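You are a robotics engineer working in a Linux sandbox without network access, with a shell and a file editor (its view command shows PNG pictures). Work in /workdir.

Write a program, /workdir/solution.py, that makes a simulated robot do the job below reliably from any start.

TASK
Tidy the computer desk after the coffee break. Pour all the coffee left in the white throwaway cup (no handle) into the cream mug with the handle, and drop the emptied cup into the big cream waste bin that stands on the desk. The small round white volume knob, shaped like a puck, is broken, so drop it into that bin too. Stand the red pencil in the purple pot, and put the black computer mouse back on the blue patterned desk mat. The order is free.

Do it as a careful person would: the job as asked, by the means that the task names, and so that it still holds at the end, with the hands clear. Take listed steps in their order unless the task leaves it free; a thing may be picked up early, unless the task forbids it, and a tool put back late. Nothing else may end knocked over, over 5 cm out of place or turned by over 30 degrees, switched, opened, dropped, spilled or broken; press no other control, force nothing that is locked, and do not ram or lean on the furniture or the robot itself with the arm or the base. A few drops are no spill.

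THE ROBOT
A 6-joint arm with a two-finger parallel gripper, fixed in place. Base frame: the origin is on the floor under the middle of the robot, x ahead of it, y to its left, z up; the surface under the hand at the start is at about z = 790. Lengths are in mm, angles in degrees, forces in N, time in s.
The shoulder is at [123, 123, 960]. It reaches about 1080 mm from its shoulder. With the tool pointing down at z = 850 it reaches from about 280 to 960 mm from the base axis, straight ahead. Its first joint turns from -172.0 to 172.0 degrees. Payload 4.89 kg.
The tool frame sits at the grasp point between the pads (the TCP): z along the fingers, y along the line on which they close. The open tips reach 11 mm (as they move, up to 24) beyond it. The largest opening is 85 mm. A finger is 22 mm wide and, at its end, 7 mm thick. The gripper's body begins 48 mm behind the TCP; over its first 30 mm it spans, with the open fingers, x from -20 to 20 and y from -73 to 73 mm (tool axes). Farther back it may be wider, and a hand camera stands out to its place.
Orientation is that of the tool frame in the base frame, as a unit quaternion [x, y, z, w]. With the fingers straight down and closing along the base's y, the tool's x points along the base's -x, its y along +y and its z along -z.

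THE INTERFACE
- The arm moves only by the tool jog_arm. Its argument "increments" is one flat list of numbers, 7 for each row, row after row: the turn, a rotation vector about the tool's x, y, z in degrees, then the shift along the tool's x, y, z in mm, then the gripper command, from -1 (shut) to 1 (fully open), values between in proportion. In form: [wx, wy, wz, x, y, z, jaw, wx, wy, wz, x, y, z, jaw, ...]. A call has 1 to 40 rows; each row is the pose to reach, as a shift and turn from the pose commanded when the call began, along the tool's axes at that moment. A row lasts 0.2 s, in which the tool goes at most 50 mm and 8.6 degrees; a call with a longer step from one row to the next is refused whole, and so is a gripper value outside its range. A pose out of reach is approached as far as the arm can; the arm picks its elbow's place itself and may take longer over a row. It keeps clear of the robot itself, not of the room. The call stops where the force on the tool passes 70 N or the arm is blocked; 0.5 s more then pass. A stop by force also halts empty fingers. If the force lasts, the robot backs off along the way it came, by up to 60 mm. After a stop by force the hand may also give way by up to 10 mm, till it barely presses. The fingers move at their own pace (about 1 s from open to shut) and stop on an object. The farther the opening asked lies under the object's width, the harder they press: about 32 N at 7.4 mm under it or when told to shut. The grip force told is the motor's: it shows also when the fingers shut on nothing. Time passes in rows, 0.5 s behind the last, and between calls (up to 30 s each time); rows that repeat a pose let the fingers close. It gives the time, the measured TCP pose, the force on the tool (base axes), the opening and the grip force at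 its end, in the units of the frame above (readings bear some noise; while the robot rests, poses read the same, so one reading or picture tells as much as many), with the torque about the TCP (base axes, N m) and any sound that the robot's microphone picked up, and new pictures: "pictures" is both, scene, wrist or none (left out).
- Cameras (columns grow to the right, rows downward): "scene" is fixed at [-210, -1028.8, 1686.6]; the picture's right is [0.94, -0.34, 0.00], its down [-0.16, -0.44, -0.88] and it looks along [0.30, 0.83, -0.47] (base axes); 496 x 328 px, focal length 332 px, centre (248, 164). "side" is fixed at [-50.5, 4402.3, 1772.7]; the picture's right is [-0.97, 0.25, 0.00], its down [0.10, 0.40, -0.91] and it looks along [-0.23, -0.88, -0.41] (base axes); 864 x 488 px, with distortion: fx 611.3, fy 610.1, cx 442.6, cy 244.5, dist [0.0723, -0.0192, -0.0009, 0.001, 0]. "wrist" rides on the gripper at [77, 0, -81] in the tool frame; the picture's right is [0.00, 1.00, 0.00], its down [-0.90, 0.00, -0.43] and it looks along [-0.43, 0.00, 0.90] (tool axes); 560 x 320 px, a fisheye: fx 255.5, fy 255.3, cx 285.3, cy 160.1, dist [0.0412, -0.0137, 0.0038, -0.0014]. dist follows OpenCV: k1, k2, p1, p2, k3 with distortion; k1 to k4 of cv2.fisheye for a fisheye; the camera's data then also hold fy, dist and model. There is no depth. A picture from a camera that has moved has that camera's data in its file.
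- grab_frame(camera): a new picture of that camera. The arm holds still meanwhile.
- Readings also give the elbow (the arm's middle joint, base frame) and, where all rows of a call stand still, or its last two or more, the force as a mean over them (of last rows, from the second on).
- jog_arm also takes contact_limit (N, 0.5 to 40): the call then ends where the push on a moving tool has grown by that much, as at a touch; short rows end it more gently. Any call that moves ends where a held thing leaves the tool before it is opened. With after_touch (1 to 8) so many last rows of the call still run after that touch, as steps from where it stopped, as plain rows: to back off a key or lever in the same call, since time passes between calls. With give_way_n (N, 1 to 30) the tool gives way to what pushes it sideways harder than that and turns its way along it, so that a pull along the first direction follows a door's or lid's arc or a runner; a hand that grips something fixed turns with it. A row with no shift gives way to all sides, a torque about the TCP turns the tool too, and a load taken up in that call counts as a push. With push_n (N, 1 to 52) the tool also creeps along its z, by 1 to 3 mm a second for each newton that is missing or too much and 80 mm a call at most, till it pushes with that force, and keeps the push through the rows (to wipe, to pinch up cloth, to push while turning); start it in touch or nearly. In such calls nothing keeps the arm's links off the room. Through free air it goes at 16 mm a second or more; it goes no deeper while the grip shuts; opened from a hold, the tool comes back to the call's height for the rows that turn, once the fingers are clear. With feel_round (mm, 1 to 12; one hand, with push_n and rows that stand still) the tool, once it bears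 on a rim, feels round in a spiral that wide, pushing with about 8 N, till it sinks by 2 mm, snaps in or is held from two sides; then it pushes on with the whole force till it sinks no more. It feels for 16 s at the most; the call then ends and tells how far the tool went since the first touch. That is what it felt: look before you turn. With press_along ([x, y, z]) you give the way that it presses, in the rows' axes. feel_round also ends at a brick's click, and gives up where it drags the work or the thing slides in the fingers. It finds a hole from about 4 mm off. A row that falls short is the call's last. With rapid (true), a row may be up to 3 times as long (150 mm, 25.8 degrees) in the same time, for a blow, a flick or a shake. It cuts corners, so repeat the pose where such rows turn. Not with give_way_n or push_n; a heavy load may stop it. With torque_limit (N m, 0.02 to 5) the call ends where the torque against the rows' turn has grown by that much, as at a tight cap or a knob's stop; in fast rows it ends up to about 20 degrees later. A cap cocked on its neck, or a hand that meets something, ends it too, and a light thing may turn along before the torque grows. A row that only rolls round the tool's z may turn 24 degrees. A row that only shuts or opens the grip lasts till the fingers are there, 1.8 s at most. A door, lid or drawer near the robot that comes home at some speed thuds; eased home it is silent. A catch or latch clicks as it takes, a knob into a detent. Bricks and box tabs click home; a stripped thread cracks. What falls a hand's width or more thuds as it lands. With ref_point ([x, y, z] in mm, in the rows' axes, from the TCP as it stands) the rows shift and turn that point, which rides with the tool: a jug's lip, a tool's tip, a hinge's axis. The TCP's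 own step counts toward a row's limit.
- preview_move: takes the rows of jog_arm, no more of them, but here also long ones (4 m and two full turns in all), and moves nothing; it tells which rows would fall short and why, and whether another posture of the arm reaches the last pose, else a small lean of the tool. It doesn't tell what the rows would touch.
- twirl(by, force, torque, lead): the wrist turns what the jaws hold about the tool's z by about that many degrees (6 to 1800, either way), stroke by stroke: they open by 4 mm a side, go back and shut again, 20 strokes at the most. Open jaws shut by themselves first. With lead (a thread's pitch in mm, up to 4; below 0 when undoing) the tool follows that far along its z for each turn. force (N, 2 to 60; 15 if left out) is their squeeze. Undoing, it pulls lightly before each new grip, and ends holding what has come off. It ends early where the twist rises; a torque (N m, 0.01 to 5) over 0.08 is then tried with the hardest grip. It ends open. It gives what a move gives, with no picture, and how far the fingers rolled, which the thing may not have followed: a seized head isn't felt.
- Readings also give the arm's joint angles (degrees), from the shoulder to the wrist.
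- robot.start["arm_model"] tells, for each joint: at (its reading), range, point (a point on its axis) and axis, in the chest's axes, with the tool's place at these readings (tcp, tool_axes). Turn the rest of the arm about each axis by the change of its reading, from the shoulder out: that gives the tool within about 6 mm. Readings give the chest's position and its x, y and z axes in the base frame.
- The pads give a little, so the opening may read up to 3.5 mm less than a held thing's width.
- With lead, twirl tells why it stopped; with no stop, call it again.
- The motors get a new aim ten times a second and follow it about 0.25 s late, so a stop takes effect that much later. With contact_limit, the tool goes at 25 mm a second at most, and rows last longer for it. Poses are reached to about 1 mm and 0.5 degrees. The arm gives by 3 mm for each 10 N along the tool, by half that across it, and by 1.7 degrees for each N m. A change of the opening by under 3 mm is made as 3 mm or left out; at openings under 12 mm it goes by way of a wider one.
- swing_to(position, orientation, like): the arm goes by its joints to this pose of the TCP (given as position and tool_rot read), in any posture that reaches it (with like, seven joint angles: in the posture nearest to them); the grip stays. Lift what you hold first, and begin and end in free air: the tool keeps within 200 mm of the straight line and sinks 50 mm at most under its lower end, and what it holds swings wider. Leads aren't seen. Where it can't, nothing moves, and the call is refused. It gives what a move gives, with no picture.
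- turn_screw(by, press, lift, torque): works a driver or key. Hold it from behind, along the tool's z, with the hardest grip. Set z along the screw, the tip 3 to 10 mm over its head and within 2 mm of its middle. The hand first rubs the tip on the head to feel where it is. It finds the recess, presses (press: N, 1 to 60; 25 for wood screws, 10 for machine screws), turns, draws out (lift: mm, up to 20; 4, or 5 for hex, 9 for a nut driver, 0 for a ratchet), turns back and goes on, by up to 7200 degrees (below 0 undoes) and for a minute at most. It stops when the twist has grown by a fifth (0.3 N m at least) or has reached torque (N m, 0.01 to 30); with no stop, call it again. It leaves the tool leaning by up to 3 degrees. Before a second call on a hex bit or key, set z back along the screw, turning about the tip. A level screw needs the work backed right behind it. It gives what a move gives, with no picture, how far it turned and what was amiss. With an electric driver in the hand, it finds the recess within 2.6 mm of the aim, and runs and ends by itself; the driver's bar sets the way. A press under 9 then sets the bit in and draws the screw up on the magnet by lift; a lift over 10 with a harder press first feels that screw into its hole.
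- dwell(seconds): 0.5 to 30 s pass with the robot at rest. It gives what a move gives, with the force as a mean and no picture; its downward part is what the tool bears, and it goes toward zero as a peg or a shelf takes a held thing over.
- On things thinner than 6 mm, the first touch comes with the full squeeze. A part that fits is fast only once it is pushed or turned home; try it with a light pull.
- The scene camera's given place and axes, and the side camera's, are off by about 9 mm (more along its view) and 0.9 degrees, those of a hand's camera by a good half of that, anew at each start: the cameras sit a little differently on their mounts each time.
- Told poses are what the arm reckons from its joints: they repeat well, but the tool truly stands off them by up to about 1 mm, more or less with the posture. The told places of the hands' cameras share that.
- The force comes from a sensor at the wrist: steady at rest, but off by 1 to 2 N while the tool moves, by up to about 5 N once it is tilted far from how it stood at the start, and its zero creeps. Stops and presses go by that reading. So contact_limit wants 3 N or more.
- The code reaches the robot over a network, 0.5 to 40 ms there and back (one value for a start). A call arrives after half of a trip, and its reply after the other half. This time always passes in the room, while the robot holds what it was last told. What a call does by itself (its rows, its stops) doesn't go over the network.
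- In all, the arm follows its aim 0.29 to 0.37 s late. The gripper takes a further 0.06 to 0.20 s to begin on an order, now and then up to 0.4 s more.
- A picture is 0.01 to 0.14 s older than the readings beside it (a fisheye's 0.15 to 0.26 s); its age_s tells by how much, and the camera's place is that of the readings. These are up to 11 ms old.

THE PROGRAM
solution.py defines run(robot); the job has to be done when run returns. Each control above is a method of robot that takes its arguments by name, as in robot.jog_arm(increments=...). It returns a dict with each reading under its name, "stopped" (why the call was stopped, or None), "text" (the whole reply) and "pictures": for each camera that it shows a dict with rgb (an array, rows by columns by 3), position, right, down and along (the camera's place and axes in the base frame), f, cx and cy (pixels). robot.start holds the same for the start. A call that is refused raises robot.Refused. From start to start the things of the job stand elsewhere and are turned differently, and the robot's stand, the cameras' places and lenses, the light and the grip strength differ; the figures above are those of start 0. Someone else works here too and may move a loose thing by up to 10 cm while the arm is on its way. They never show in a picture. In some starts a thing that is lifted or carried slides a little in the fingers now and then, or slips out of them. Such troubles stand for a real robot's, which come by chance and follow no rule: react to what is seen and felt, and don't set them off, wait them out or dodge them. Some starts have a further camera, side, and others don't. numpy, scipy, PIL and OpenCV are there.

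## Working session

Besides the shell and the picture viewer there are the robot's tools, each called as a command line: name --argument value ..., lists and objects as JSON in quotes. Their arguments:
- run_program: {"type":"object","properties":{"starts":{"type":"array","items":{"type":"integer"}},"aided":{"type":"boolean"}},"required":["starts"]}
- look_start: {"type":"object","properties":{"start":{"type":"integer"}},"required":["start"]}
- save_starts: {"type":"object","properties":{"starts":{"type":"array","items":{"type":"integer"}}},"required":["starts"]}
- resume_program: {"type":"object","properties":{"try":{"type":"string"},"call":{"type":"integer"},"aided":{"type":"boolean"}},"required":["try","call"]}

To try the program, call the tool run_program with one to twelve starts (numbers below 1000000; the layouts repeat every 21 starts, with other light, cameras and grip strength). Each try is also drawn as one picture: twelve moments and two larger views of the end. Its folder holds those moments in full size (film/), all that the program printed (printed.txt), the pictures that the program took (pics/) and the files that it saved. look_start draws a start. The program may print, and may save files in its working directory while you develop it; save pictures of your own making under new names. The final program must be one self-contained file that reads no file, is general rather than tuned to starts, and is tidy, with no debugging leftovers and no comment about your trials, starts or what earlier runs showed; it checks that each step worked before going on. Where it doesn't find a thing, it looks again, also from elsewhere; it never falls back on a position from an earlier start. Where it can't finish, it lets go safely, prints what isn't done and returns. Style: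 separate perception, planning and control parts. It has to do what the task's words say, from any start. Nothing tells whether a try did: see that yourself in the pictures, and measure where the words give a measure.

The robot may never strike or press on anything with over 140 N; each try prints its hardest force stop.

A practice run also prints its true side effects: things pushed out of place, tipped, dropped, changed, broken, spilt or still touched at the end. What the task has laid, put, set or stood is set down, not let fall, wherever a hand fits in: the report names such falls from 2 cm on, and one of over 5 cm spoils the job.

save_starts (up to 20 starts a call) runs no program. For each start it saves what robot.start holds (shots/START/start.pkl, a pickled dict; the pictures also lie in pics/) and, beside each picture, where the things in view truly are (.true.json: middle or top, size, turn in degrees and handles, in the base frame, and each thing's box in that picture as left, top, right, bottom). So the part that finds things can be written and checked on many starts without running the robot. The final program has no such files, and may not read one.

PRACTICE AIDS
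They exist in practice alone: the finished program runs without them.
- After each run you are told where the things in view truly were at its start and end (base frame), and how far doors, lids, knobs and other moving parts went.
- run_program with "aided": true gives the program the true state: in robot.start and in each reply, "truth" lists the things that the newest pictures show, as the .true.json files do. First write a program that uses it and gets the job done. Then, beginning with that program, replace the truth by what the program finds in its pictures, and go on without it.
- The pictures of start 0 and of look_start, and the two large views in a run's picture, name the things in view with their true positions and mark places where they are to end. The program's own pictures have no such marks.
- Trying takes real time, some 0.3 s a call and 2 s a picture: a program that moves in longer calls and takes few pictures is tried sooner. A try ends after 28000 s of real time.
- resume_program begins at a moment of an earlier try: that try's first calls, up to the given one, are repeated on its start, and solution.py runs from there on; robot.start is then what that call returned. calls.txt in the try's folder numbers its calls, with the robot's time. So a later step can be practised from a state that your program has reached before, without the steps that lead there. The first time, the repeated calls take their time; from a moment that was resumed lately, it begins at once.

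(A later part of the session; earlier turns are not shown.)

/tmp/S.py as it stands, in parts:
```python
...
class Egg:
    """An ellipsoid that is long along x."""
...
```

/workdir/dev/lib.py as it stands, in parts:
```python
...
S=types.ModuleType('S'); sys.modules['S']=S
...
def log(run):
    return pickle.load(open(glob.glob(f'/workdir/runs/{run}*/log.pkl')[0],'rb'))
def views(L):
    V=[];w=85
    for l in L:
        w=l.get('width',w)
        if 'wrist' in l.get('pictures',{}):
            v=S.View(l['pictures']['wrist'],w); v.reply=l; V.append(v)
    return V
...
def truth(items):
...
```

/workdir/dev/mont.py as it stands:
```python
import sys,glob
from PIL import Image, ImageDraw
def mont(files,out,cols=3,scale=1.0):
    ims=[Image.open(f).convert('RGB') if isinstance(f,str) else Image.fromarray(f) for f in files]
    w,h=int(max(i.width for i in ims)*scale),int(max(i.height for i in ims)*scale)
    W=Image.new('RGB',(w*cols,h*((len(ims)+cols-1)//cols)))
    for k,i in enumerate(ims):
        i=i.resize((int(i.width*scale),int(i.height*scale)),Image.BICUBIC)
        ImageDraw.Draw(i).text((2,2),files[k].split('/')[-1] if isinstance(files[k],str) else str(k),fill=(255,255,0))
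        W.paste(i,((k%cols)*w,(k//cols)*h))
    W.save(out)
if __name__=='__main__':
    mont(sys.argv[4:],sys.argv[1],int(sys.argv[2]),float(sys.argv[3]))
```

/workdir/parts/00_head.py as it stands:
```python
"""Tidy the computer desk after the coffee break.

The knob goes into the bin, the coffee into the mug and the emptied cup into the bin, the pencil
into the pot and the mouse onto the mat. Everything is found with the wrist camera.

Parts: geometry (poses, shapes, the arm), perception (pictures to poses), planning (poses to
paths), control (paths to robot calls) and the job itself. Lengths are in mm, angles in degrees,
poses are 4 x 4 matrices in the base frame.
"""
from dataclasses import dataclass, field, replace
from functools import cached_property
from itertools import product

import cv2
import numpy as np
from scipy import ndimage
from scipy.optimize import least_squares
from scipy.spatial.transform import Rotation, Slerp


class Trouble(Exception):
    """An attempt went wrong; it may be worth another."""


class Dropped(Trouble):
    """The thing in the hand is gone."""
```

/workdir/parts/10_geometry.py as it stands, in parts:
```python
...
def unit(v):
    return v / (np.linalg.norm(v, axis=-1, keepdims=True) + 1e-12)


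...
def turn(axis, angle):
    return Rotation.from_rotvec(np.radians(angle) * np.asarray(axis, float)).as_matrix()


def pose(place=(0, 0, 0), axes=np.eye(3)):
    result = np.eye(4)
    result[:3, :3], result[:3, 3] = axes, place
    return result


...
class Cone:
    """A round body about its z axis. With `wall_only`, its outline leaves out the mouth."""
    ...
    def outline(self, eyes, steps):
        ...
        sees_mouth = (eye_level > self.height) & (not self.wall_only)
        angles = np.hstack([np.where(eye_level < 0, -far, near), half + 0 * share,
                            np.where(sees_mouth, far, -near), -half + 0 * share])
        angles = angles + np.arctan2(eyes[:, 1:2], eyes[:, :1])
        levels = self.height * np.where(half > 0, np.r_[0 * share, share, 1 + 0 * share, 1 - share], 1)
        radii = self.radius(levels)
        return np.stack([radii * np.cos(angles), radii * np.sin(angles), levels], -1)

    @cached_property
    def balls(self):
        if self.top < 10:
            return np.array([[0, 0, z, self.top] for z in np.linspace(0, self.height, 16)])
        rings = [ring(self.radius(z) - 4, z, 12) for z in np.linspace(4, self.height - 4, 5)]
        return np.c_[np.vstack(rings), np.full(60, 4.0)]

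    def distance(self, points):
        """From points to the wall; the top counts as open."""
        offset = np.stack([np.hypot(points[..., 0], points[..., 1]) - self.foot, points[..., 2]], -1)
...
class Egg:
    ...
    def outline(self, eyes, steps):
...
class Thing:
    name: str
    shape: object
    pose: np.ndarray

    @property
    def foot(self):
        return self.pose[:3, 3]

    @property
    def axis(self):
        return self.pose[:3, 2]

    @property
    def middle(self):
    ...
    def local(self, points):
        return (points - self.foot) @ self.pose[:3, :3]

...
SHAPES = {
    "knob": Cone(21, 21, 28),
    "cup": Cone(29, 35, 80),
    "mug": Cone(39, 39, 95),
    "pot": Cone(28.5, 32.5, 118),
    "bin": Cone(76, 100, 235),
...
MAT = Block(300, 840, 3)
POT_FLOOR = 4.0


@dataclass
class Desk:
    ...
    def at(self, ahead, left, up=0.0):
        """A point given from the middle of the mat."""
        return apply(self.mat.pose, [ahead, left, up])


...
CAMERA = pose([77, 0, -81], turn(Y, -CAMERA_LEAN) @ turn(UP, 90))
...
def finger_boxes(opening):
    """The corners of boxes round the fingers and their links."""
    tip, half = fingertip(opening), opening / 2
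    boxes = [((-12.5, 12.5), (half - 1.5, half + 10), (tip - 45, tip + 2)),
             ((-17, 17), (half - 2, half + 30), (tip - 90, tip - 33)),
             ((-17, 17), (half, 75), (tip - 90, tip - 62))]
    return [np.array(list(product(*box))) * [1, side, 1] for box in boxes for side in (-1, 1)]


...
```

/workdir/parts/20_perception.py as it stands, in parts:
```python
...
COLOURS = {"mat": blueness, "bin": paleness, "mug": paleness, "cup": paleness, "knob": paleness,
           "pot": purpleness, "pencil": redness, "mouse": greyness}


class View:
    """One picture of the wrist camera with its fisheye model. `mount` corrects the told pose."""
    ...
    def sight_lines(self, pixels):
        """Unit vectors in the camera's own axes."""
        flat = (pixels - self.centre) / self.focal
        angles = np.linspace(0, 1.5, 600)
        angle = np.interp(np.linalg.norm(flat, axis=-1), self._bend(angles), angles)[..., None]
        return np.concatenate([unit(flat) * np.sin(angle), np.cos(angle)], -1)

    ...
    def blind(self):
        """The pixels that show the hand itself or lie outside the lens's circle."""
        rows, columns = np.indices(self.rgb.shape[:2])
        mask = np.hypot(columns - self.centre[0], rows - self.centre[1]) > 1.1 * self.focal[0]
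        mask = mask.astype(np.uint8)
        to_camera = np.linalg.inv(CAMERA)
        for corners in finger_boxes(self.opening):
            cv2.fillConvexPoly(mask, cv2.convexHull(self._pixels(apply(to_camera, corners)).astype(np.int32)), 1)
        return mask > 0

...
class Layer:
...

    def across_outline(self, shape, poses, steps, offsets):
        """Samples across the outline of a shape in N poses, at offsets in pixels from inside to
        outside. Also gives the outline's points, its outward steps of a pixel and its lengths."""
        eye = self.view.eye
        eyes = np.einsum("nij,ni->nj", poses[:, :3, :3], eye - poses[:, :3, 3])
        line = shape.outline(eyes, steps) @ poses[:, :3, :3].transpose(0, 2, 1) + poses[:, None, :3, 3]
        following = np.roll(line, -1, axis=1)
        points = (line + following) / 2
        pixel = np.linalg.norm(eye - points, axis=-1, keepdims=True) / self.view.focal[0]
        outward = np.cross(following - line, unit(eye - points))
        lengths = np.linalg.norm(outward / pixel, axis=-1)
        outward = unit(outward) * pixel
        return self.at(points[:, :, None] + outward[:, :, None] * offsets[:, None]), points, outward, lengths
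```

View /workdir/view/a.png

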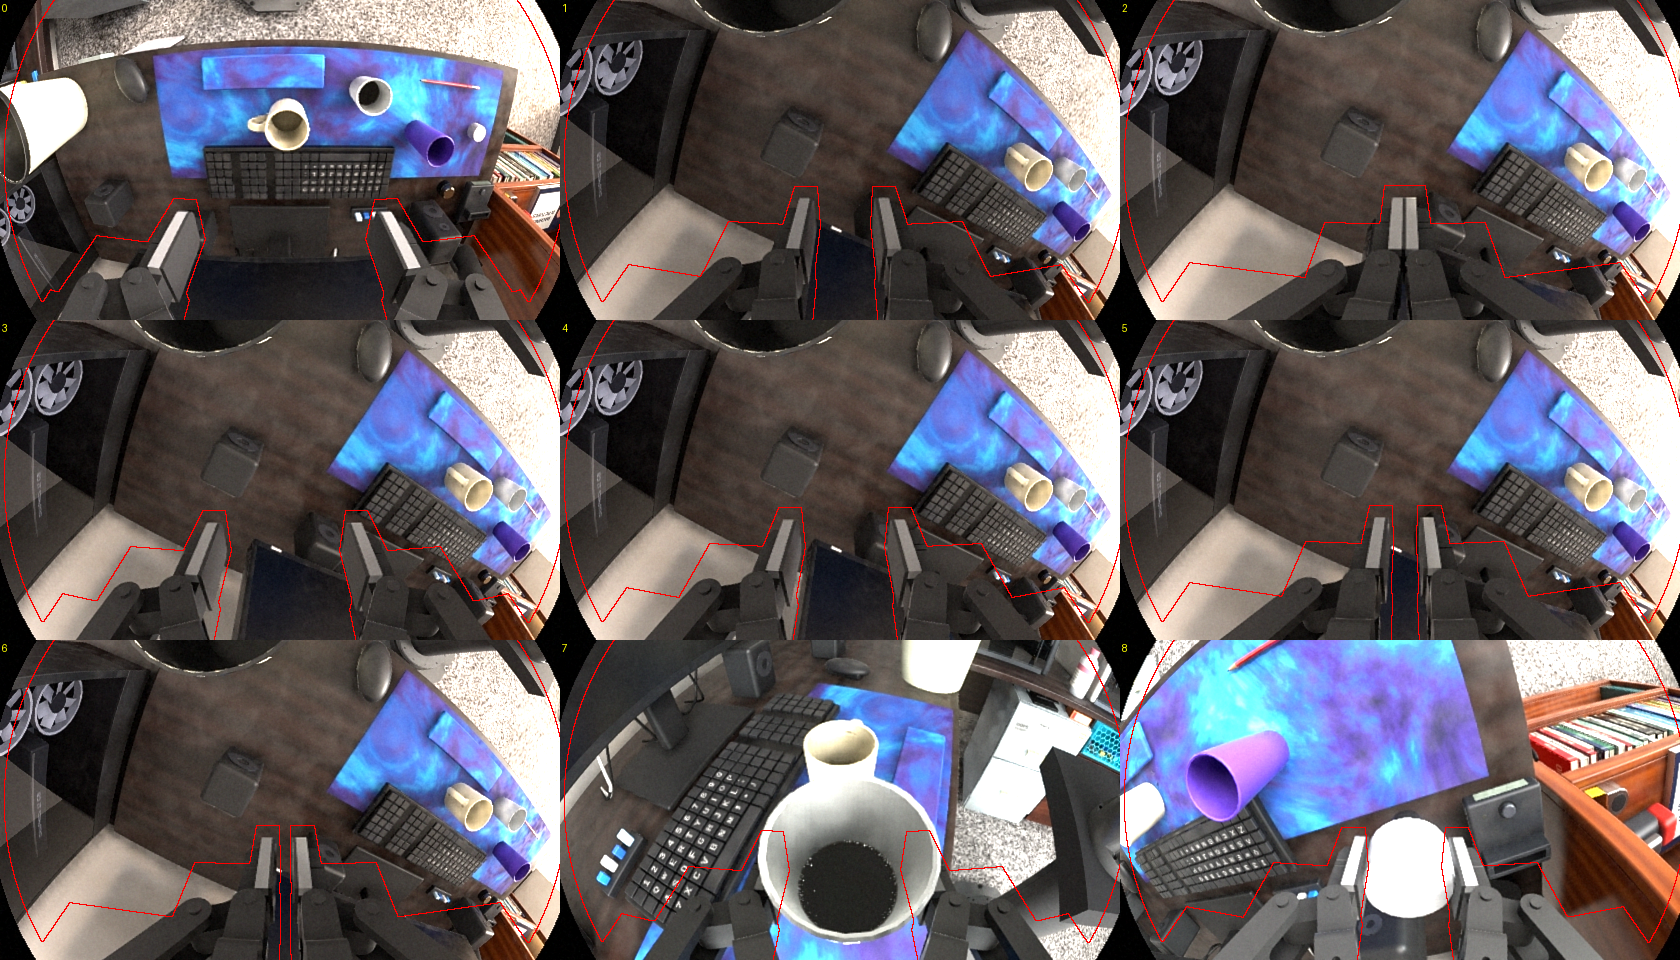

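```bash
cd /workdir; python3 - <<'E'
s=open('parts/10_geometry.py').read()
s=s.replace('''    boxes = [((-12.5, 12.5), (half - 1.5, half + 10), (tip - 45, tip + 2)),
             ((-17, 17), (half - 2, half + 30), (tip - 90, tip - 33)),
             ((-17, 17), (half, 75), (tip - 90, tip - 62))]''','''    boxes = [((-12, 12), (half - 1, half + 9), (tip - 45, tip + 1)),
             ((-14, 14), (half - 1, half + 30), (tip - 90, tip - 37)),
             ((-14, 14), (half, 70), (tip - 90, tip - 66))]''')
open('parts/10_geometry.py','w').write(s)
s=open('parts/00_head.py').read()
s=s.replace('from itertools import product','from itertools import combinations, product')
open('parts/00_head.py','w').write(s)
s=open('parts/20_perception.py').read()
s=s.replace('''    @cached_property
    def blind(self):''','''    @property
    def blind(self):''').replace('np.linalg.inv(CAMERA)','np.linalg.inv(CAMERA @ self.mount)')
s=s.replace('''poses, steps, offsets):
        """Samples across the outline of a shape in N poses, at offsets in pixels from inside to
        outside. Also gives the outline's points, its outward steps of a pixel and its lengths."""''','''poses, steps, offsets, grain):
        """Samples across the outline of a shape in N poses, at offsets from inside to outside.
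        These count in pixels, or in steps of `grain` where pixels are finer. Also gives the
        outline's points, their outward steps and the lengths that they stand for."""''')
s=s.replace('''        pixel = np.linalg.norm(eye - points, axis=-1, keepdims=True) / self.view.focal[0]
''','''        pixel = np.maximum(np.linalg.norm(eye - points, axis=-1, keepdims=True) / self.view.focal[0], grain)
''')
s+='''

def twist(change):
    """The pose for three shifts and a rotation vector."""
    return pose(change[:3], Rotation.from_rotvec(change[3:6], degrees=True).as_matrix())


def matched_sight_lines(views):
    """For each pair of views, the sight lines to the spots that both show, and which are blue."""
    sift, matcher, spots = cv2.SIFT_create(contrastThreshold=0.015), cv2.BFMatcher(), []
    for view in views:
        keys, marks = sift.detectAndCompute(cv2.cvtColor(view.rgb, cv2.COLOR_RGB2GRAY), np.uint8(~view.blind))
        if len(keys) > 10:
            pixels = np.array([key.pt for key in keys]) - 0.25
            blue = ndimage.minimum_filter(view.layer(blueness).values > MAT_BLUE, 9)
            spots.append((view, view.sight_lines(pixels), marks, blue[tuple(pixels.T[::-1].astype(int))]))
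    for (a, lines_a, marks_a, blue), (b, lines_b, marks_b, _) in combinations(spots, 2):
        pairs = [(best.queryIdx, best.trainIdx) for best, second in matcher.knnMatch(marks_a, marks_b, k=2)
                 if best.distance < 0.7 * second.distance]
        if pairs and np.linalg.norm(a.eye - b.eye) > 40:
            in_a, in_b = np.array(pairs).T
            yield a, lines_a[in_a], b, lines_b[in_b], blue[in_a]


def calibrate(views):
    """How the camera sits on its mount: sight lines to one spot must meet, blue ones on the mat."""
    matches = list(matched_sight_lines(views))
    spread = np.array([5, 5, 5, 0.5, 0.5, 0.5])

    def errors(change):
        mount, found = twist(change), [0.2 * change / spread]
        for a, lines_a, b, lines_b, blue in matches:
            ends = [(view.told @ mount, lines) for view, lines in ((a, lines_a), (b, lines_b))]
            (eye_a, rays_a), (eye_b, rays_b) = ((at[:3, 3], lines @ at[:3, :3].T) for at, lines in ends)
            fan_a, fan_b = np.cross(unit(eye_b - eye_a), rays_a), np.cross(unit(eye_b - eye_a), rays_b)
            found.append(a.focal[0] * (fan_a * rays_b).sum(1) / np.sqrt((fan_a ** 2 + fan_b ** 2).sum(1)))
            hits = [eye + rays * (DESK_HEIGHT + MAT.height - eye[2]) / np.minimum(rays[:, 2:], -0.05)
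                    for eye, rays in ((eye_a, rays_a[blue]), (eye_b, rays_b[blue]))]
            found.append((hits[0] - hits[1]) @ unit(eye_b - eye_a) / 4)
        return np.concatenate(found)

    change = np.zeros(6)
    for tolerance in (3.0, 1.0, 0.3):
        change = least_squares(errors, change, loss="cauchy", f_scale=tolerance, x_scale=spread, max_nfev=40).x
    return twist(change), int((np.abs(errors(change)) < 0.5).sum())


@dataclass
class Sighting:
    """A fitted thing, the share of its outline that is in view, and how much of that lies on edges."""
    thing: Thing
    in_view: float
    support: float


def contrast(layers, shape, poses, step):
    """How well the outline, in each of N poses, parts the colour inside from that outside."""
    score, seen = np.zeros(len(poses)), np.full(len(poses), 0.25 * len(layers))
    for layer in layers:
        samples, _, _, lengths = layer.across_outline(shape, poses, 6, np.array([-2.5, 2.5]), 0.3 * step)
        fall = samples[..., 0] - samples[..., 1]
        weights = np.isfinite(fall) * lengths / (lengths.sum(1, keepdims=True) + 1e-9)
        score += (weights * np.clip(np.nan_to_num(fall) / 0.5, -1, 1)).sum(1)
        seen += weights.sum(1)
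    return score / seen


def edges(layer, thing, grain):
    """Where the colour falls off near a thing's outline: points, steps, offsets, strengths, lengths."""
    offsets = np.arange(-7, 7.1, 0.5)
    samples, points, outward, lengths = (
        part[0] for part in layer.across_outline(thing.shape, thing.pose[None], 20, offsets, grain))
    fall, offsets = np.maximum(np.nan_to_num(samples[:, :-6] - samples[:, 6:]), 0), offsets[3:-3]
    best = offsets[np.argmax(fall / (1 + (offsets / 5) ** 2), axis=1)]
    peak = fall * (np.abs(offsets - best[:, None]) < 1.6)
    found = (peak ** 3 @ offsets) / ((peak ** 3).sum(1) + 1e-12)
    visible = np.isfinite(samples[:, 9:-9]).all(1)
    return points, outward, found, peak.max(1), lengths * visible, lengths


def fit(layers, thing, spread, grains=(2.0, 1.5, 1.0, 0.5, 0, 0)):
    """Moves a thing onto the edges near its outline. `spread` is how far it may be off, as shifts
    along and turns about its own axes. The outline may also swell a little, as blur makes it."""
    spread, change, start = np.r_[spread, 0.4], np.zeros(7), thing.pose
    for grain in grains:
        parts = zip(*(edges(layer, thing, grain) for layer in layers))
        points, outward, found, strength, visible, lengths = map(np.concatenate, parts)
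        per_mm = outward @ thing.pose[:3, :3] / ((outward ** 2).sum(1, keepdims=True) + 1e-12)
        slopes = np.c_[per_mm, np.radians(np.cross(thing.local(points), per_mm)), np.ones(len(points))] * spread
        wanted, step = found - change[6] * spread[6], np.zeros(7)
        for tolerance in (4.0, 2.0, 1.0, 0.7):
            misfit = wanted - slopes @ step
            weights = 0.3 * visible * np.clip(strength / EDGE - 0.5, 0, 1) / (1 + (misfit / tolerance) ** 2)
            step = np.linalg.solve((slopes.T * weights) @ slopes + np.eye(7), (slopes.T * weights) @ wanted - change)
        change += step
        thing = replace(thing, pose=start @ twist(change * spread))
    on_edge = (strength > EDGE) & (np.abs(misfit) < 1.5 + 0.8 / np.maximum(np.linalg.norm(outward, axis=1), 0.2))
    return Sighting(thing, visible.sum() / (lengths.sum() + 1e-9), visible @ on_edge / (visible.sum() + 1e-9))
'''
s=s.replace('''           "pot": purpleness, "pencil": redness, "mouse": greyness}
''','''           "pot": purpleness, "pencil": redness, "mouse": greyness}
MAT_BLUE = 0.4
EDGE = 0.25
''')
open('parts/20_perception.py','w').write(s)
s=open('parts/10_geometry.py').read()
s=s.replace("POT_FLOOR = 4.0\n","POT_FLOOR = 4.0\nDESK_HEIGHT = 790.0\n")
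open('parts/10_geometry.py','w').write(s)
E
cat > dev/t1.py <<'E'
from lib import *
for run,sel in (('004',[0,1,2,4,5,7]),('004',list(range(18))),('011',[0,1,2,3,4,5]),('011',[0,1,2,3,4,5,6,7,21,22,32,33,44,45,51])):
    V=views(log(run)); t=time.time(); m,n=S.calibrate([V[k] for k in sel])
    print(run,len(sel),np.round(m[:3,3],1),np.round(S.Rotation.from_matrix(m[:3,:3]).as_rotvec(degrees=True),2),n,round(time.time()-t,1))
    for v in V: v.mount=m
    if len(sel)<7: continue
    for k,v in enumerate(V):
        T=truth(v.reply.get('truth',[]))
        out=[]
        for n,t in T.items():
            if n in('mat','pencil'): continue
            z=793 if n not in('bin','mouse') else 790
            if t['c'][2]>z+S.SHAPES[n].height/2+3: continue
            sh=S.SHAPES[n] if n!='bin' else S.Cone(76,99,225,True)
            th=S.Thing(n,sh,S.pose([t['c'][0]+3,t['c'][1]-3,z],S.turn(S.UP,t['yaw'])))
            r=S.fit([v.layer(S.COLOURS[n])],th,[10,10,0,0,0,10 if n=='mouse' else 0])
            d=r.thing.foot-t['c']
            out.append(f"{n} {d[0]:.1f},{d[1]:.1f} v{r.in_view:.1f} s{r.support:.2f}")
        print(k,' | '.join(out))
E
cd dev; python3 t1.py
```

```text
004 6 [ 0.4 -4.5  2.3] [-0.43  0.14  0.15] 4951 3.1
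004 18 [ 0.2 -3.8  1.8] [-0.43  0.15  0.09] 16765 13.8
0 cup -0.8,0.6 v1.0 s1.00 | mug 0.3,1.0 v1.0 s0.92 | knob -1.3,0.8 v1.0 s1.00 | pot 0.8,1.6 v1.0 s0.91 | mouse -1.5,-0.1 v1.0 s0.92
1 cup -0.7,0.5 v1.0 s1.00 | mug 0.7,0.8 v1.0 s0.91 | knob -1.3,1.8 v1.0 s1.00 | pot 0.9,1.7 v1.0 s0.89 | mouse -1.9,-0.3 v0.9 s0.92
2 cup -0.8,1.4 v1.0 s1.00 | mug 0.1,1.4 v1.0 s0.99 | bin -4.2,4.0 v1.0 s0.81 | knob 3.0,-3.0 v0.0 s0.00 | pot -0.4,2.9 v0.6 s1.00 | mouse -1.7,1.5 v1.0 s0.80
3 cup 3.0,-3.0 v0.0 s0.00 | mug -0.2,3.3 v1.0 s0.99 | bin 3.0,-3.0 v0.0 s0.00 | knob 2.7,-2.8 v0.0 s1.00 | pot -0.6,3.0 v0.3 s1.00 | mouse -2.5,0.7 v1.0 s0.80
4 cup -0.5,1.0 v1.0 s1.00 | mug -0.5,0.8 v1.0 s0.93 | knob -5.5,3.6 v0.5 s0.82 | pot -0.5,3.8 v0.7 s0.97 | mouse 3.0,-3.0 v0.0 s0.00
5 cup -0.9,0.5 v1.0 s1.00 | mug -0.6,-0.4 v1.0 s1.00 | knob -1.4,-0.0 v1.0 s0.93 | pot -0.0,1.2 v1.0 s0.95 | mouse 3.0,-3.0 v0.0 s0.00
6 cup -0.4,-0.1 v1.0 s1.00 | mug -0.6,-4.3 v1.0 s1.00 | knob 3.0,-3.0 v0.0 s0.00 | pot 2.1,-2.3 v1.0 s0.96 | mouse -0.8,0.2 v0.3 s1.00
7 cup -0.5,0.1 v1.0 s1.00 | mug -0.2,-3.7 v1.0 s0.96 | knob -0.8,0.5 v1.0 s0.98 | pot 1.4,-1.1 v1.0 s0.84 | mouse 0.8,2.5 v0.6 s1.00
8 cup -0.7,1.0 v1.0 s0.92 | mug -0.3,-4.4 v0.5 s0.80 | knob -0.8,0.8 v1.0 s1.00 | pot 2.5,-0.8 v0.8 s0.88 | mouse 3.0,-3.0 v0.0 s0.00
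9 cup -0.5,0.3 v1.0 s1.00 | mug -0.2,-3.0 v0.8 s0.95 | knob -1.2,0.4 v1.0 s1.00 | pot 0.9,1.6 v0.5 s0.82 | mouse 3.0,-3.0 v0.0 s0.00
10 cup -0.7,-0.8 v1.0 s1.00 | mug -0.4,-0.5 v1.0 s0.95 | bin -3.3,3.4 v0.1 s1.00 | knob -0.7,-1.2 v0.4 s0.89 | pot -1.3,-0.1 v0.8 s0.94 | mouse -1.0,0.4 v1.0 s0.95
11 cup -1.2,2.1 v0.3 s1.00 | mug -0.0,1.0 v1.0 s0.88 | knob 3.0,-3.0 v0.0 s0.00 | pot 3.0,-3.0 v0.0 s0.00 | mouse -1.1,0.5 v1.0 s0.83 | bin -1.8,4.7 v0.3 s1.00
12 cup 3.0,-3.0 v0.0 s0.00 | mug 0.7,6.9 v0.3 s0.95 | knob 3.0,-3.0 v0.0 s0.00 | pot 3.0,-3.0 v0.0 s0.00 | mouse -1.3,1.4 v1.0 s0.84 | bin -0.8,5.4 v0.5 s1.00
13 cup -0.5,1.3 v1.0 s1.00 | mug 0.7,1.5 v1.0 s0.91 | knob -0.9,3.4 v0.6 s1.00 | pot -0.1,2.8 v1.0 s0.94 | mouse -1.9,0.4 v1.0 s0.95
14 cup -0.5,0.6 v0.2 s1.00 | mug 0.3,1.2 v0.3 s1.00 | knob -1.6,0.5 v1.0 s1.00 | pot 2.7,3.2 v1.0 s0.85 | mouse 3.0,-3.0 v0.0 s0.00
15 cup 3.0,-3.0 v0.0 s0.00 | mug 3.0,-3.0 v0.0 s0.00 | knob -1.4,0.7 v1.0 s1.00 | pot 6.0,1.1 v0.5 s0.79 | mouse 3.0,-3.0 v0.0 s0.00
16 cup -0.7,-0.1 v0.6 s1.00 | mug 1.5,0.2 v1.0 s0.92 | bin 2.0,3.9 v0.3 s1.00 | knob -1.4,1.0 v1.0 s1.00 | pot 1.3,2.0 v1.0 s0.85 | mouse -1.5,1.5 v1.0 s0.94
17 cup 3.0,-3.0 v0.0 s0.00 | mug 3.0,-3.0 v0.0 s0.00 | knob 3.0,-3.0 v0.0 s0.00 | pot 3.0,-3.0 v0.0 s0.00 | mouse -1.2,0.3 v1.0 s0.96 | bin -3.4,6.1 v1.0 s0.97
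18 cup -0.8,0.6 v1.0 s1.00 | mug 0.5,0.9 v1.0 s0.93 | knob -1.0,1.7 v1.0 s1.00 | pot -0.0,1.4 v1.0 s0.90 | mouse -3.0,0.9 v1.0 s0.95
011 6 [-1.8 -2.1 -7.6] [ 0.    0.09 -0.47] 1528 1.4
011 15 [-1.3 -2.4 -7. ] [-0.07  0.1  -0.53] 5033 5.3
0 cup -2.1,0.6 v1.0 s1.00 | mug -0.3,-0.0 v1.0 s0.92 | knob -2.2,1.0 v1.0 s0.80 | pot 0.3,1.0 v1.0 s0.98 | mouse -3.3,-0.1 v1.0 s1.00
1 cup 3.0,-3.0 v0.0 s0.00 | mug -1.2,4.9 v0.7 s1.00 | bin 3.0,-3.0 v0.0 s0.00 | knob 3.0,-3.0 v0.0 s0.00 | pot 3.0,-3.0 v0.0 s0.00 | mouse -2.2,0.1 v1.0 s1.00
2 cup -1.8,3.3 v1.0 s1.00 | mug -1.2,2.7 v1.0 s0.94 | bin -2.0,0.5 v1.0 s0.76 | knob -2.8,3.9 v1.0 s0.72 | pot -0.6,3.4 v1.0 s0.97 | mouse -2.4,0.6 v1.0 s1.00
3 cup -1.2,0.8 v1.0 s1.00 | mug -0.6,-1.4 v1.0 s0.94 | knob -1.1,1.8 v1.0 s0.95 | pot -0.1,2.1 v1.0 s0.96 | mouse -1.1,-0.8 v1.0 s1.00
4 cup -1.8,0.5 v1.0 s1.00 | mug -1.8,-3.6 v1.0 s0.96 | bin -4.3,4.0 v0.2 s1.00 | knob -0.8,1.9 v1.0 s0.90 | pot 0.7,-2.0 v1.0 s0.90 | mouse -2.6,1.3 v1.0 s1.00
5 cup -1.8,-1.2 v1.0 s1.00 | mug -1.7,-6.0 v0.8 s1.00 | knob -0.6,0.2 v1.0 s1.00 | pot 1.5,-2.4 v1.0 s0.91 | mouse 3.0,-3.0 v0.0 s0.00
6 cup -1.2,0.4 v1.0 s1.00 | mug -0.3,-3.9 v1.0 s1.00 | knob 3.0,-3.0 v0.0 s0.00 | pot 1.6,0.2 v0.0 s0.75 | mouse -0.7,1.6 v1.0 s0.88
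7 cup -1.3,-0.2 v1.0 s1.00 | mug 0.6,-6.5 v0.8 s1.00 | knob 3.0,-3.0 v0.0 s0.00 | pot 2.5,0.7 v0.2 s1.00 | mouse 3.0,-3.0 v0.0 s0.00
8 cup -1.8,0.2 v0.8 s1.00 | mug 0.3,-6.8 v0.7 s1.00 | knob 3.0,-3.0 v0.0 s0.00 | pot 3.0,-3.0 v0.0 s0.00 | mouse 3.0,-3.0 v0.0 s0.00
9 mug -0.1,-5.0 v1.0 s0.95 | knob 3.0,-3.0 v0.0 s0.00 | pot 3.0,-3.0 v0.0 s0.00 | mouse 0.5,1.9 v0.3 s1.00
10 mug -1.1,-1.6 v1.0 s0.55 | knob 3.0,-3.0 v0.0 s0.00 | pot 3.0,-3.0 v0.0 s0.00 | mouse -0.4,0.9 v1.0 s0.90
11 mug 13.2,-17.0 v0.9 s0.03 | knob 3.0,-3.0 v0.0 s0.00 | pot 3.0,-3.0 v0.0 s0.00 | mouse -1.8,0.4 v1.0 s0.95
12 mug -1.8,-1.5 v1.0 s0.74 | bin 3.0,-3.0 v0.0 s0.00 | knob 3.0,-3.0 v0.0 s0.00 | pot 3.0,-3.0 v0.0 s0.00 | mouse 3.0,-3.0 v0.0 s0.00
13 mug -1.8,-1.9 v0.8 s0.70 | knob 3.0,-3.0 v0.0 s0.00 | pot -3.3,-1.9 v0.1 s1.00 | mouse 3.0,-3.0 v0.0 s0.00
14 mug -1.6,-2.3 v0.6 s0.77 | knob 2.5,-2.9 v1.0 s0.00 | pot -1.0,-0.2 v0.9 s0.79 | mouse 3.0,-3.0 v0.0 s0.00
15 mug -1.7,-1.6 v1.0 s0.59 | knob 3.0,-3.0 v0.0 s0.00 | pot 3.0,-3.0 v0.0 s0.00 | mouse 3.0,-3.0 v0.0 s0.00
16 mug -1.3,-4.4 v1.0 s0.49 | knob 3.0,-3.0 v0.0 s0.00 | pot 3.0,-3.0 v0.0 s0.00 | mouse 3.0,-3.0 v0.0 s0.00
17 mug 1.2,-0.9 v0.3 s0.71 | bin -2.8,4.4 v1.0 s0.78 | knob 3.0,-3.0 v0.0 s0.00 | pot 3.0,-3.0 v0.0 s0.00 | mouse -3.0,-0.5 v1.0 s1.00
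18 mug 3.0,-3.0 v0.0 s0.00 | knob 3.0,-3.0 v0.0 s0.00 | pot 3.0,-3.0 v0.0 s0.00 | mouse -1.2,-1.5 v0.5 s0.56 | bin 3.0,-3.0 v0.0 s0.00
19 cup -2.6,-0.2 v1.0 s1.00 | mug 3.0,-3.0 v0.0 s0.00 | bin 3.0,-3.0 v0.0 s0.00 | knob 3.0,-3.0 v0.0 s0.00 | pot 3.0,-3.0 v0.0 s0.00 | mouse -2.5,-2.4 v0.3 s1.00
20 cup -2.6,1.4 v1.0 s0.98 | mug -1.5,4.7 v1.0 s1.00 | knob -4.8,-0.5 v1.0 s0.54 | pot -0.1,4.2 v1.0 s1.00 | mouse -1.8,-1.3 v1.0 s0.68 | bin -2.8,-4.1 v1.0 s0.82
21 cup 3.0,-3.0 v0.0 s0.00 | mug -1.4,-7.0 v0.7 s1.00 | knob -0.7,0.5 v1.0 s1.00 | pot 1.4,-4.5 v0.9 s1.00 | mouse 3.0,-3.0 v0.0 s0.00
22 cup 3.0,-3.0 v0.0 s0.00 | mug -1.6,-8.0 v0.0 s1.00 | knob -11.5,4.0 v1.0 s1.00 | pot -0.4,-1.8 v0.4 s1.00 | mouse 3.0,-3.0 v0.0 s0.00
23 cup 3.0,-3.0 v0.0 s0.00 | mug 3.0,-3.0 v0.0 s0.00 | knob -0.1,1.6 v1.0 s1.00 | pot -0.4,-1.2 v0.6 s0.97 | mouse 3.0,-3.0 v0.0 s0.00
24 cup 3.0,-3.0 v0.0 s0.00 | mug 3.0,-3.0 v0.0 s0.00 | knob 0.1,1.5 v1.0 s1.00 | pot -0.3,-1.4 v0.6 s1.00 | mouse 3.0,-3.0 v0.0 s0.00
25 cup 3.0,-3.0 v0.0 s0.00 | mug 3.0,-3.0 v0.0 s0.00 | knob 0.0,1.6 v1.0 s1.00 | pot -0.9,-0.7 v0.3 s1.00 | mouse 3.0,-3.0 v0.0 s0.00
26 cup 3.0,-3.0 v0.0 s0.00 | mug 3.0,-3.0 v0.0 s0.00 | pot -0.5,-1.1 v0.5 s1.00 | mouse 3.0,-3.0 v0.0 s0.00
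27 cup 3.0,-3.0 v0.0 s0.00 | mug -2.8,-5.3 v0.6 s1.00 | pot 0.1,-4.0 v1.0 s0.91 | mouse 3.0,-3.0 v0.0 s0.00
28 cup 3.0,-3.0 v0.0 s0.00 | mug 19.8,-4.5 v0.3 s0.16 | bin -1.1,-0.9 v1.0 s0.43 | pot 3.4,3.3 v0.3 s1.00 | mouse -3.7,0.5 v1.0 s1.00
29 cup -2.8,1.0 v1.0 s0.89 | mug -2.8,4.7 v0.6 s0.89 | bin 3.0,-3.0 v0.0 s0.00 | pot 3.0,-3.0 v0.0 s0.00 | mouse -0.2,5.0 v1.0 s0.39
30 cup -3.4,1.3 v1.0 s1.00 | mug -0.4,4.4 v1.0 s1.00 | bin 3.0,-3.0 v0.0 s0.00 | pot 3.0,-3.0 v0.0 s0.00 | mouse -3.0,-1.2 v1.0 s0.56
31 cup -2.9,1.1 v1.0 s0.94 | mug -1.3,4.8 v1.0 s1.00 | bin -2.9,-4.0 v1.0 s0.79 | pot -0.4,3.7 v1.0 s1.00 | mouse -4.9,0.7 v1.0 s0.67
32 cup 3.0,-3.0 v0.0 s0.00 | mug -1.0,-4.5 v0.4 s1.00 | pot 2.9,-3.9 v1.0 s0.97 | mouse 3.0,-3.0 v0.0 s0.00
33 cup 3.0,-3.0 v0.0 s0.00 | mug 3.0,-3.0 v0.0 s0.00 | bin 3.0,-3.0 v0.0 s0.00 | pot 1.2,-1.1 v0.7 s0.95 | mouse 3.0,-3.0 v0.0 s0.00
34 cup 3.0,-3.0 v0.0 s0.00 | mug 3.0,-3.0 v0.0 s0.00 | bin 3.0,-3.0 v0.0 s0.00 | pot 0.9,-1.0 v0.5 s1.00 | mouse 3.0,-3.0 v0.0 s0.00
35 cup 3.0,-3.0 v0.0 s0.00 | mug 3.0,-3.0 v0.0 s0.00 | bin 3.0,-3.0 v0.0 s0.00 | pot 1.5,-1.5 v0.7 s0.98 | mouse 3.0,-3.0 v0.0 s0.00
36 cup 3.0,-3.0 v0.0 s0.00 | mug -1.0,-5.1 v0.6 s1.00 | pot 3.1,-3.6 v1.0 s0.99 | mouse 3.0,-3.0 v0.0 s0.00
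37 cup 3.0,-3.0 v0.0 s0.00 | mug 3.0,-3.0 v0.0 s0.00 | pot -2.5,0.3 v0.5 s0.95 | mouse 3.0,-3.0 v0.0 s0.00
38 cup 3.0,-3.0 v0.0 s0.00 | mug 3.0,-3.0 v0.0 s0.00 | pot -1.7,0.7 v0.6 s0.88 | mouse 3.0,-3.0 v0.0 s0.00
39 cup 3.0,-3.0 v0.0 s0.00 | mug 3.0,-3.0 v0.0 s0.00 | pot -0.9,1.3 v1.0 s0.88 | mouse 3.0,-3.0 v0.0 s0.00
40 cup 3.0,-3.0 v0.0 s0.00 | mug 3.0,-3.0 v0.0 s0.00 | pot -0.7,1.5 v0.9 s0.78 | mouse 3.0,-3.0 v0.0 s0.00
41 cup 3.0,-3.0 v0.0 s0.00 | mug 3.0,-3.0 v0.0 s0.00 | pot -0.8,1.7 v0.9 s0.80 | mouse 3.0,-3.0 v0.0 s0.00
42 cup 3.0,-3.0 v0.0 s0.00 | mug 3.0,-3.0 v0.0 s0.00 | pot -0.8,1.1 v1.0 s0.82 | mouse 3.0,-3.0 v0.0 s0.00
43 cup 3.0,-3.0 v0.0 s0.00 | mug 3.0,-3.0 v0.0 s0.00 | pot -1.2,1.0 v0.7 s0.96 | mouse 3.0,-3.0 v0.0 s0.00
44 cup -0.8,3.1 v0.1 s0.62 | mug -1.0,4.8 v0.5 s0.96 | bin 2.1,3.7 v0.5 s0.95 | pot 3.0,-3.0 v0.0 s0.00 | mouse -1.8,1.5 v1.0 s0.99
45 cup 3.0,-3.0 v0.0 s0.00 | mug 3.0,-3.0 v0.0 s0.00 | pot 3.0,-3.0 v0.0 s0.00 | mouse -1.0,1.4 v1.0 s0.98 | bin -0.1,-0.9 v0.1 s0.94
46 cup 3.0,-3.0 v0.0 s0.00 | mug 3.0,-3.0 v0.0 s0.00 | pot 3.0,-3.0 v0.0 s0.00 | mouse -1.1,1.1 v1.0 s0.97 | bin -2.0,-4.0 v0.1 s0.88
47 cup 3.0,-3.0 v0.0 s0.00 | mug 3.0,-3.0 v0.0 s0.00 | pot 3.0,-3.0 v0.0 s0.00 | bin 0.4,-0.4 v0.1 s1.00
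48 cup 3.0,-3.0 v0.4 s0.00 | mug 1.4,7.5 v0.4 s0.85 | pot 3.0,-3.0 v0.0 s0.00 | bin -1.1,3.8 v0.2 s1.00
49 cup 3.0,-3.0 v0.2 s0.00 | mug 2.1,9.6 v0.3 s0.88 | bin -0.7,3.5 v0.2 s1.00 | pot 3.0,-3.0 v0.0 s0.00
50 cup 3.0,-3.0 v1.0 s0.00 | mug -0.3,3.2 v1.0 s0.95 | pot 3.0,-3.0 v0.0 s0.00 | mouse -2.1,1.1 v1.0 s1.00 | bin -0.1,4.6 v0.4 s1.00
51 cup 3.0,-3.0 v1.0 s0.00 | mug -0.7,-1.3 v1.0 s0.94 | pot -0.1,2.4 v1.0 s0.96 | mouse -3.5,-2.1 v1.0 s1.00
```

```bash
cd /workdir/dev; cat > t2.py <<'E'
from lib import *
from scipy.optimize import minimize
data=[]
for run,sel,use in (('004',range(19),range(19)),('011',[0,1,2,3,4,5,6,7,21,22,32,33,44,45,51],[0,1,2,3,4,5,6,7,8,20,21,22,23,27,31,32,33,36,44,45,46,50,51])):
    V=views(log(run)); m,n=S.calibrate([V[k] for k in sel])
    for v in V: v.mount=m
    data.append([V[k] for k in use])
for n,x0 in (('mug',[39,39,88]),('pot',[28.5,32.5,115]),('cup',[29,35,80]),('knob',[21,21,28]),('bin',[76,99,222]),('mouse',[116,66,37])):
    z=793 if n not in('bin','mouse') else 790
    items=[]
    for r,V in enumerate(data):
        for k,v in enumerate(V):
            T=truth(v.reply.get('truth',[]))
            if n in T and not(r==1 and ((n=='cup' and k>8) or (n=='knob' and k>10) or (n=='mouse' and k>20))): items.append((r,v.layer(S.COLOURS[n]),T[n]))
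    def res(x):
        sh=S.Egg(*x[:3]) if n=='mouse' else S.Cone(*x[:3],n=='bin'); c=0;w=0
        for r,l,t in items:
            th=S.Thing(n,sh,S.pose([t['c'][0]+x[3+2*r],t['c'][1]+x[4+2*r],z],S.turn(S.UP,t['yaw'])))
            p,o,f,s,vis,L=S.edges(l,th,0); vis=np.minimum(vis,3)
            c+=(vis*np.where(s>.25,np.log1p((f-x[7])**2),2)).sum(); w+=vis.sum()
        return c/w
    x=np.r_[x0,-1,0,-1,0,.5]; r=minimize(res,x,method='Nelder-Mead',options=dict(initial_simplex=np.r_[[x],x+np.diag([1,1,3,1,1,1,1,.4])],maxfev=400))
    print(n,np.round(r.x,1),round(res(x),3),round(r.fun,3))
E
python3 t2.py
```

```text
mug [37.4 40.9 95.  -1.2 -0.4 -1.8 -0.8  0.2] 1.096 0.359
pot [ 28.1  35.1 121.4  -0.6   0.8  -0.5   0.3  -1. ] 1.12 0.481
cup [29.  35.4 80.2 -0.7  0.3 -1.5  0.2  0.2] 0.177 0.119
knob [21.1 21.7 26.9 -1.   0.9 -0.9  0.7  0.1] 0.384 0.245
bin [ 77.   98.2 218.8  -1.8   1.8  -2.9   1.3   1.3] 1.318 0.644
mouse [116.3  65.9  38.9  -2.    1.3  -1.7   1.5   0.3] 0.669 0.485
```

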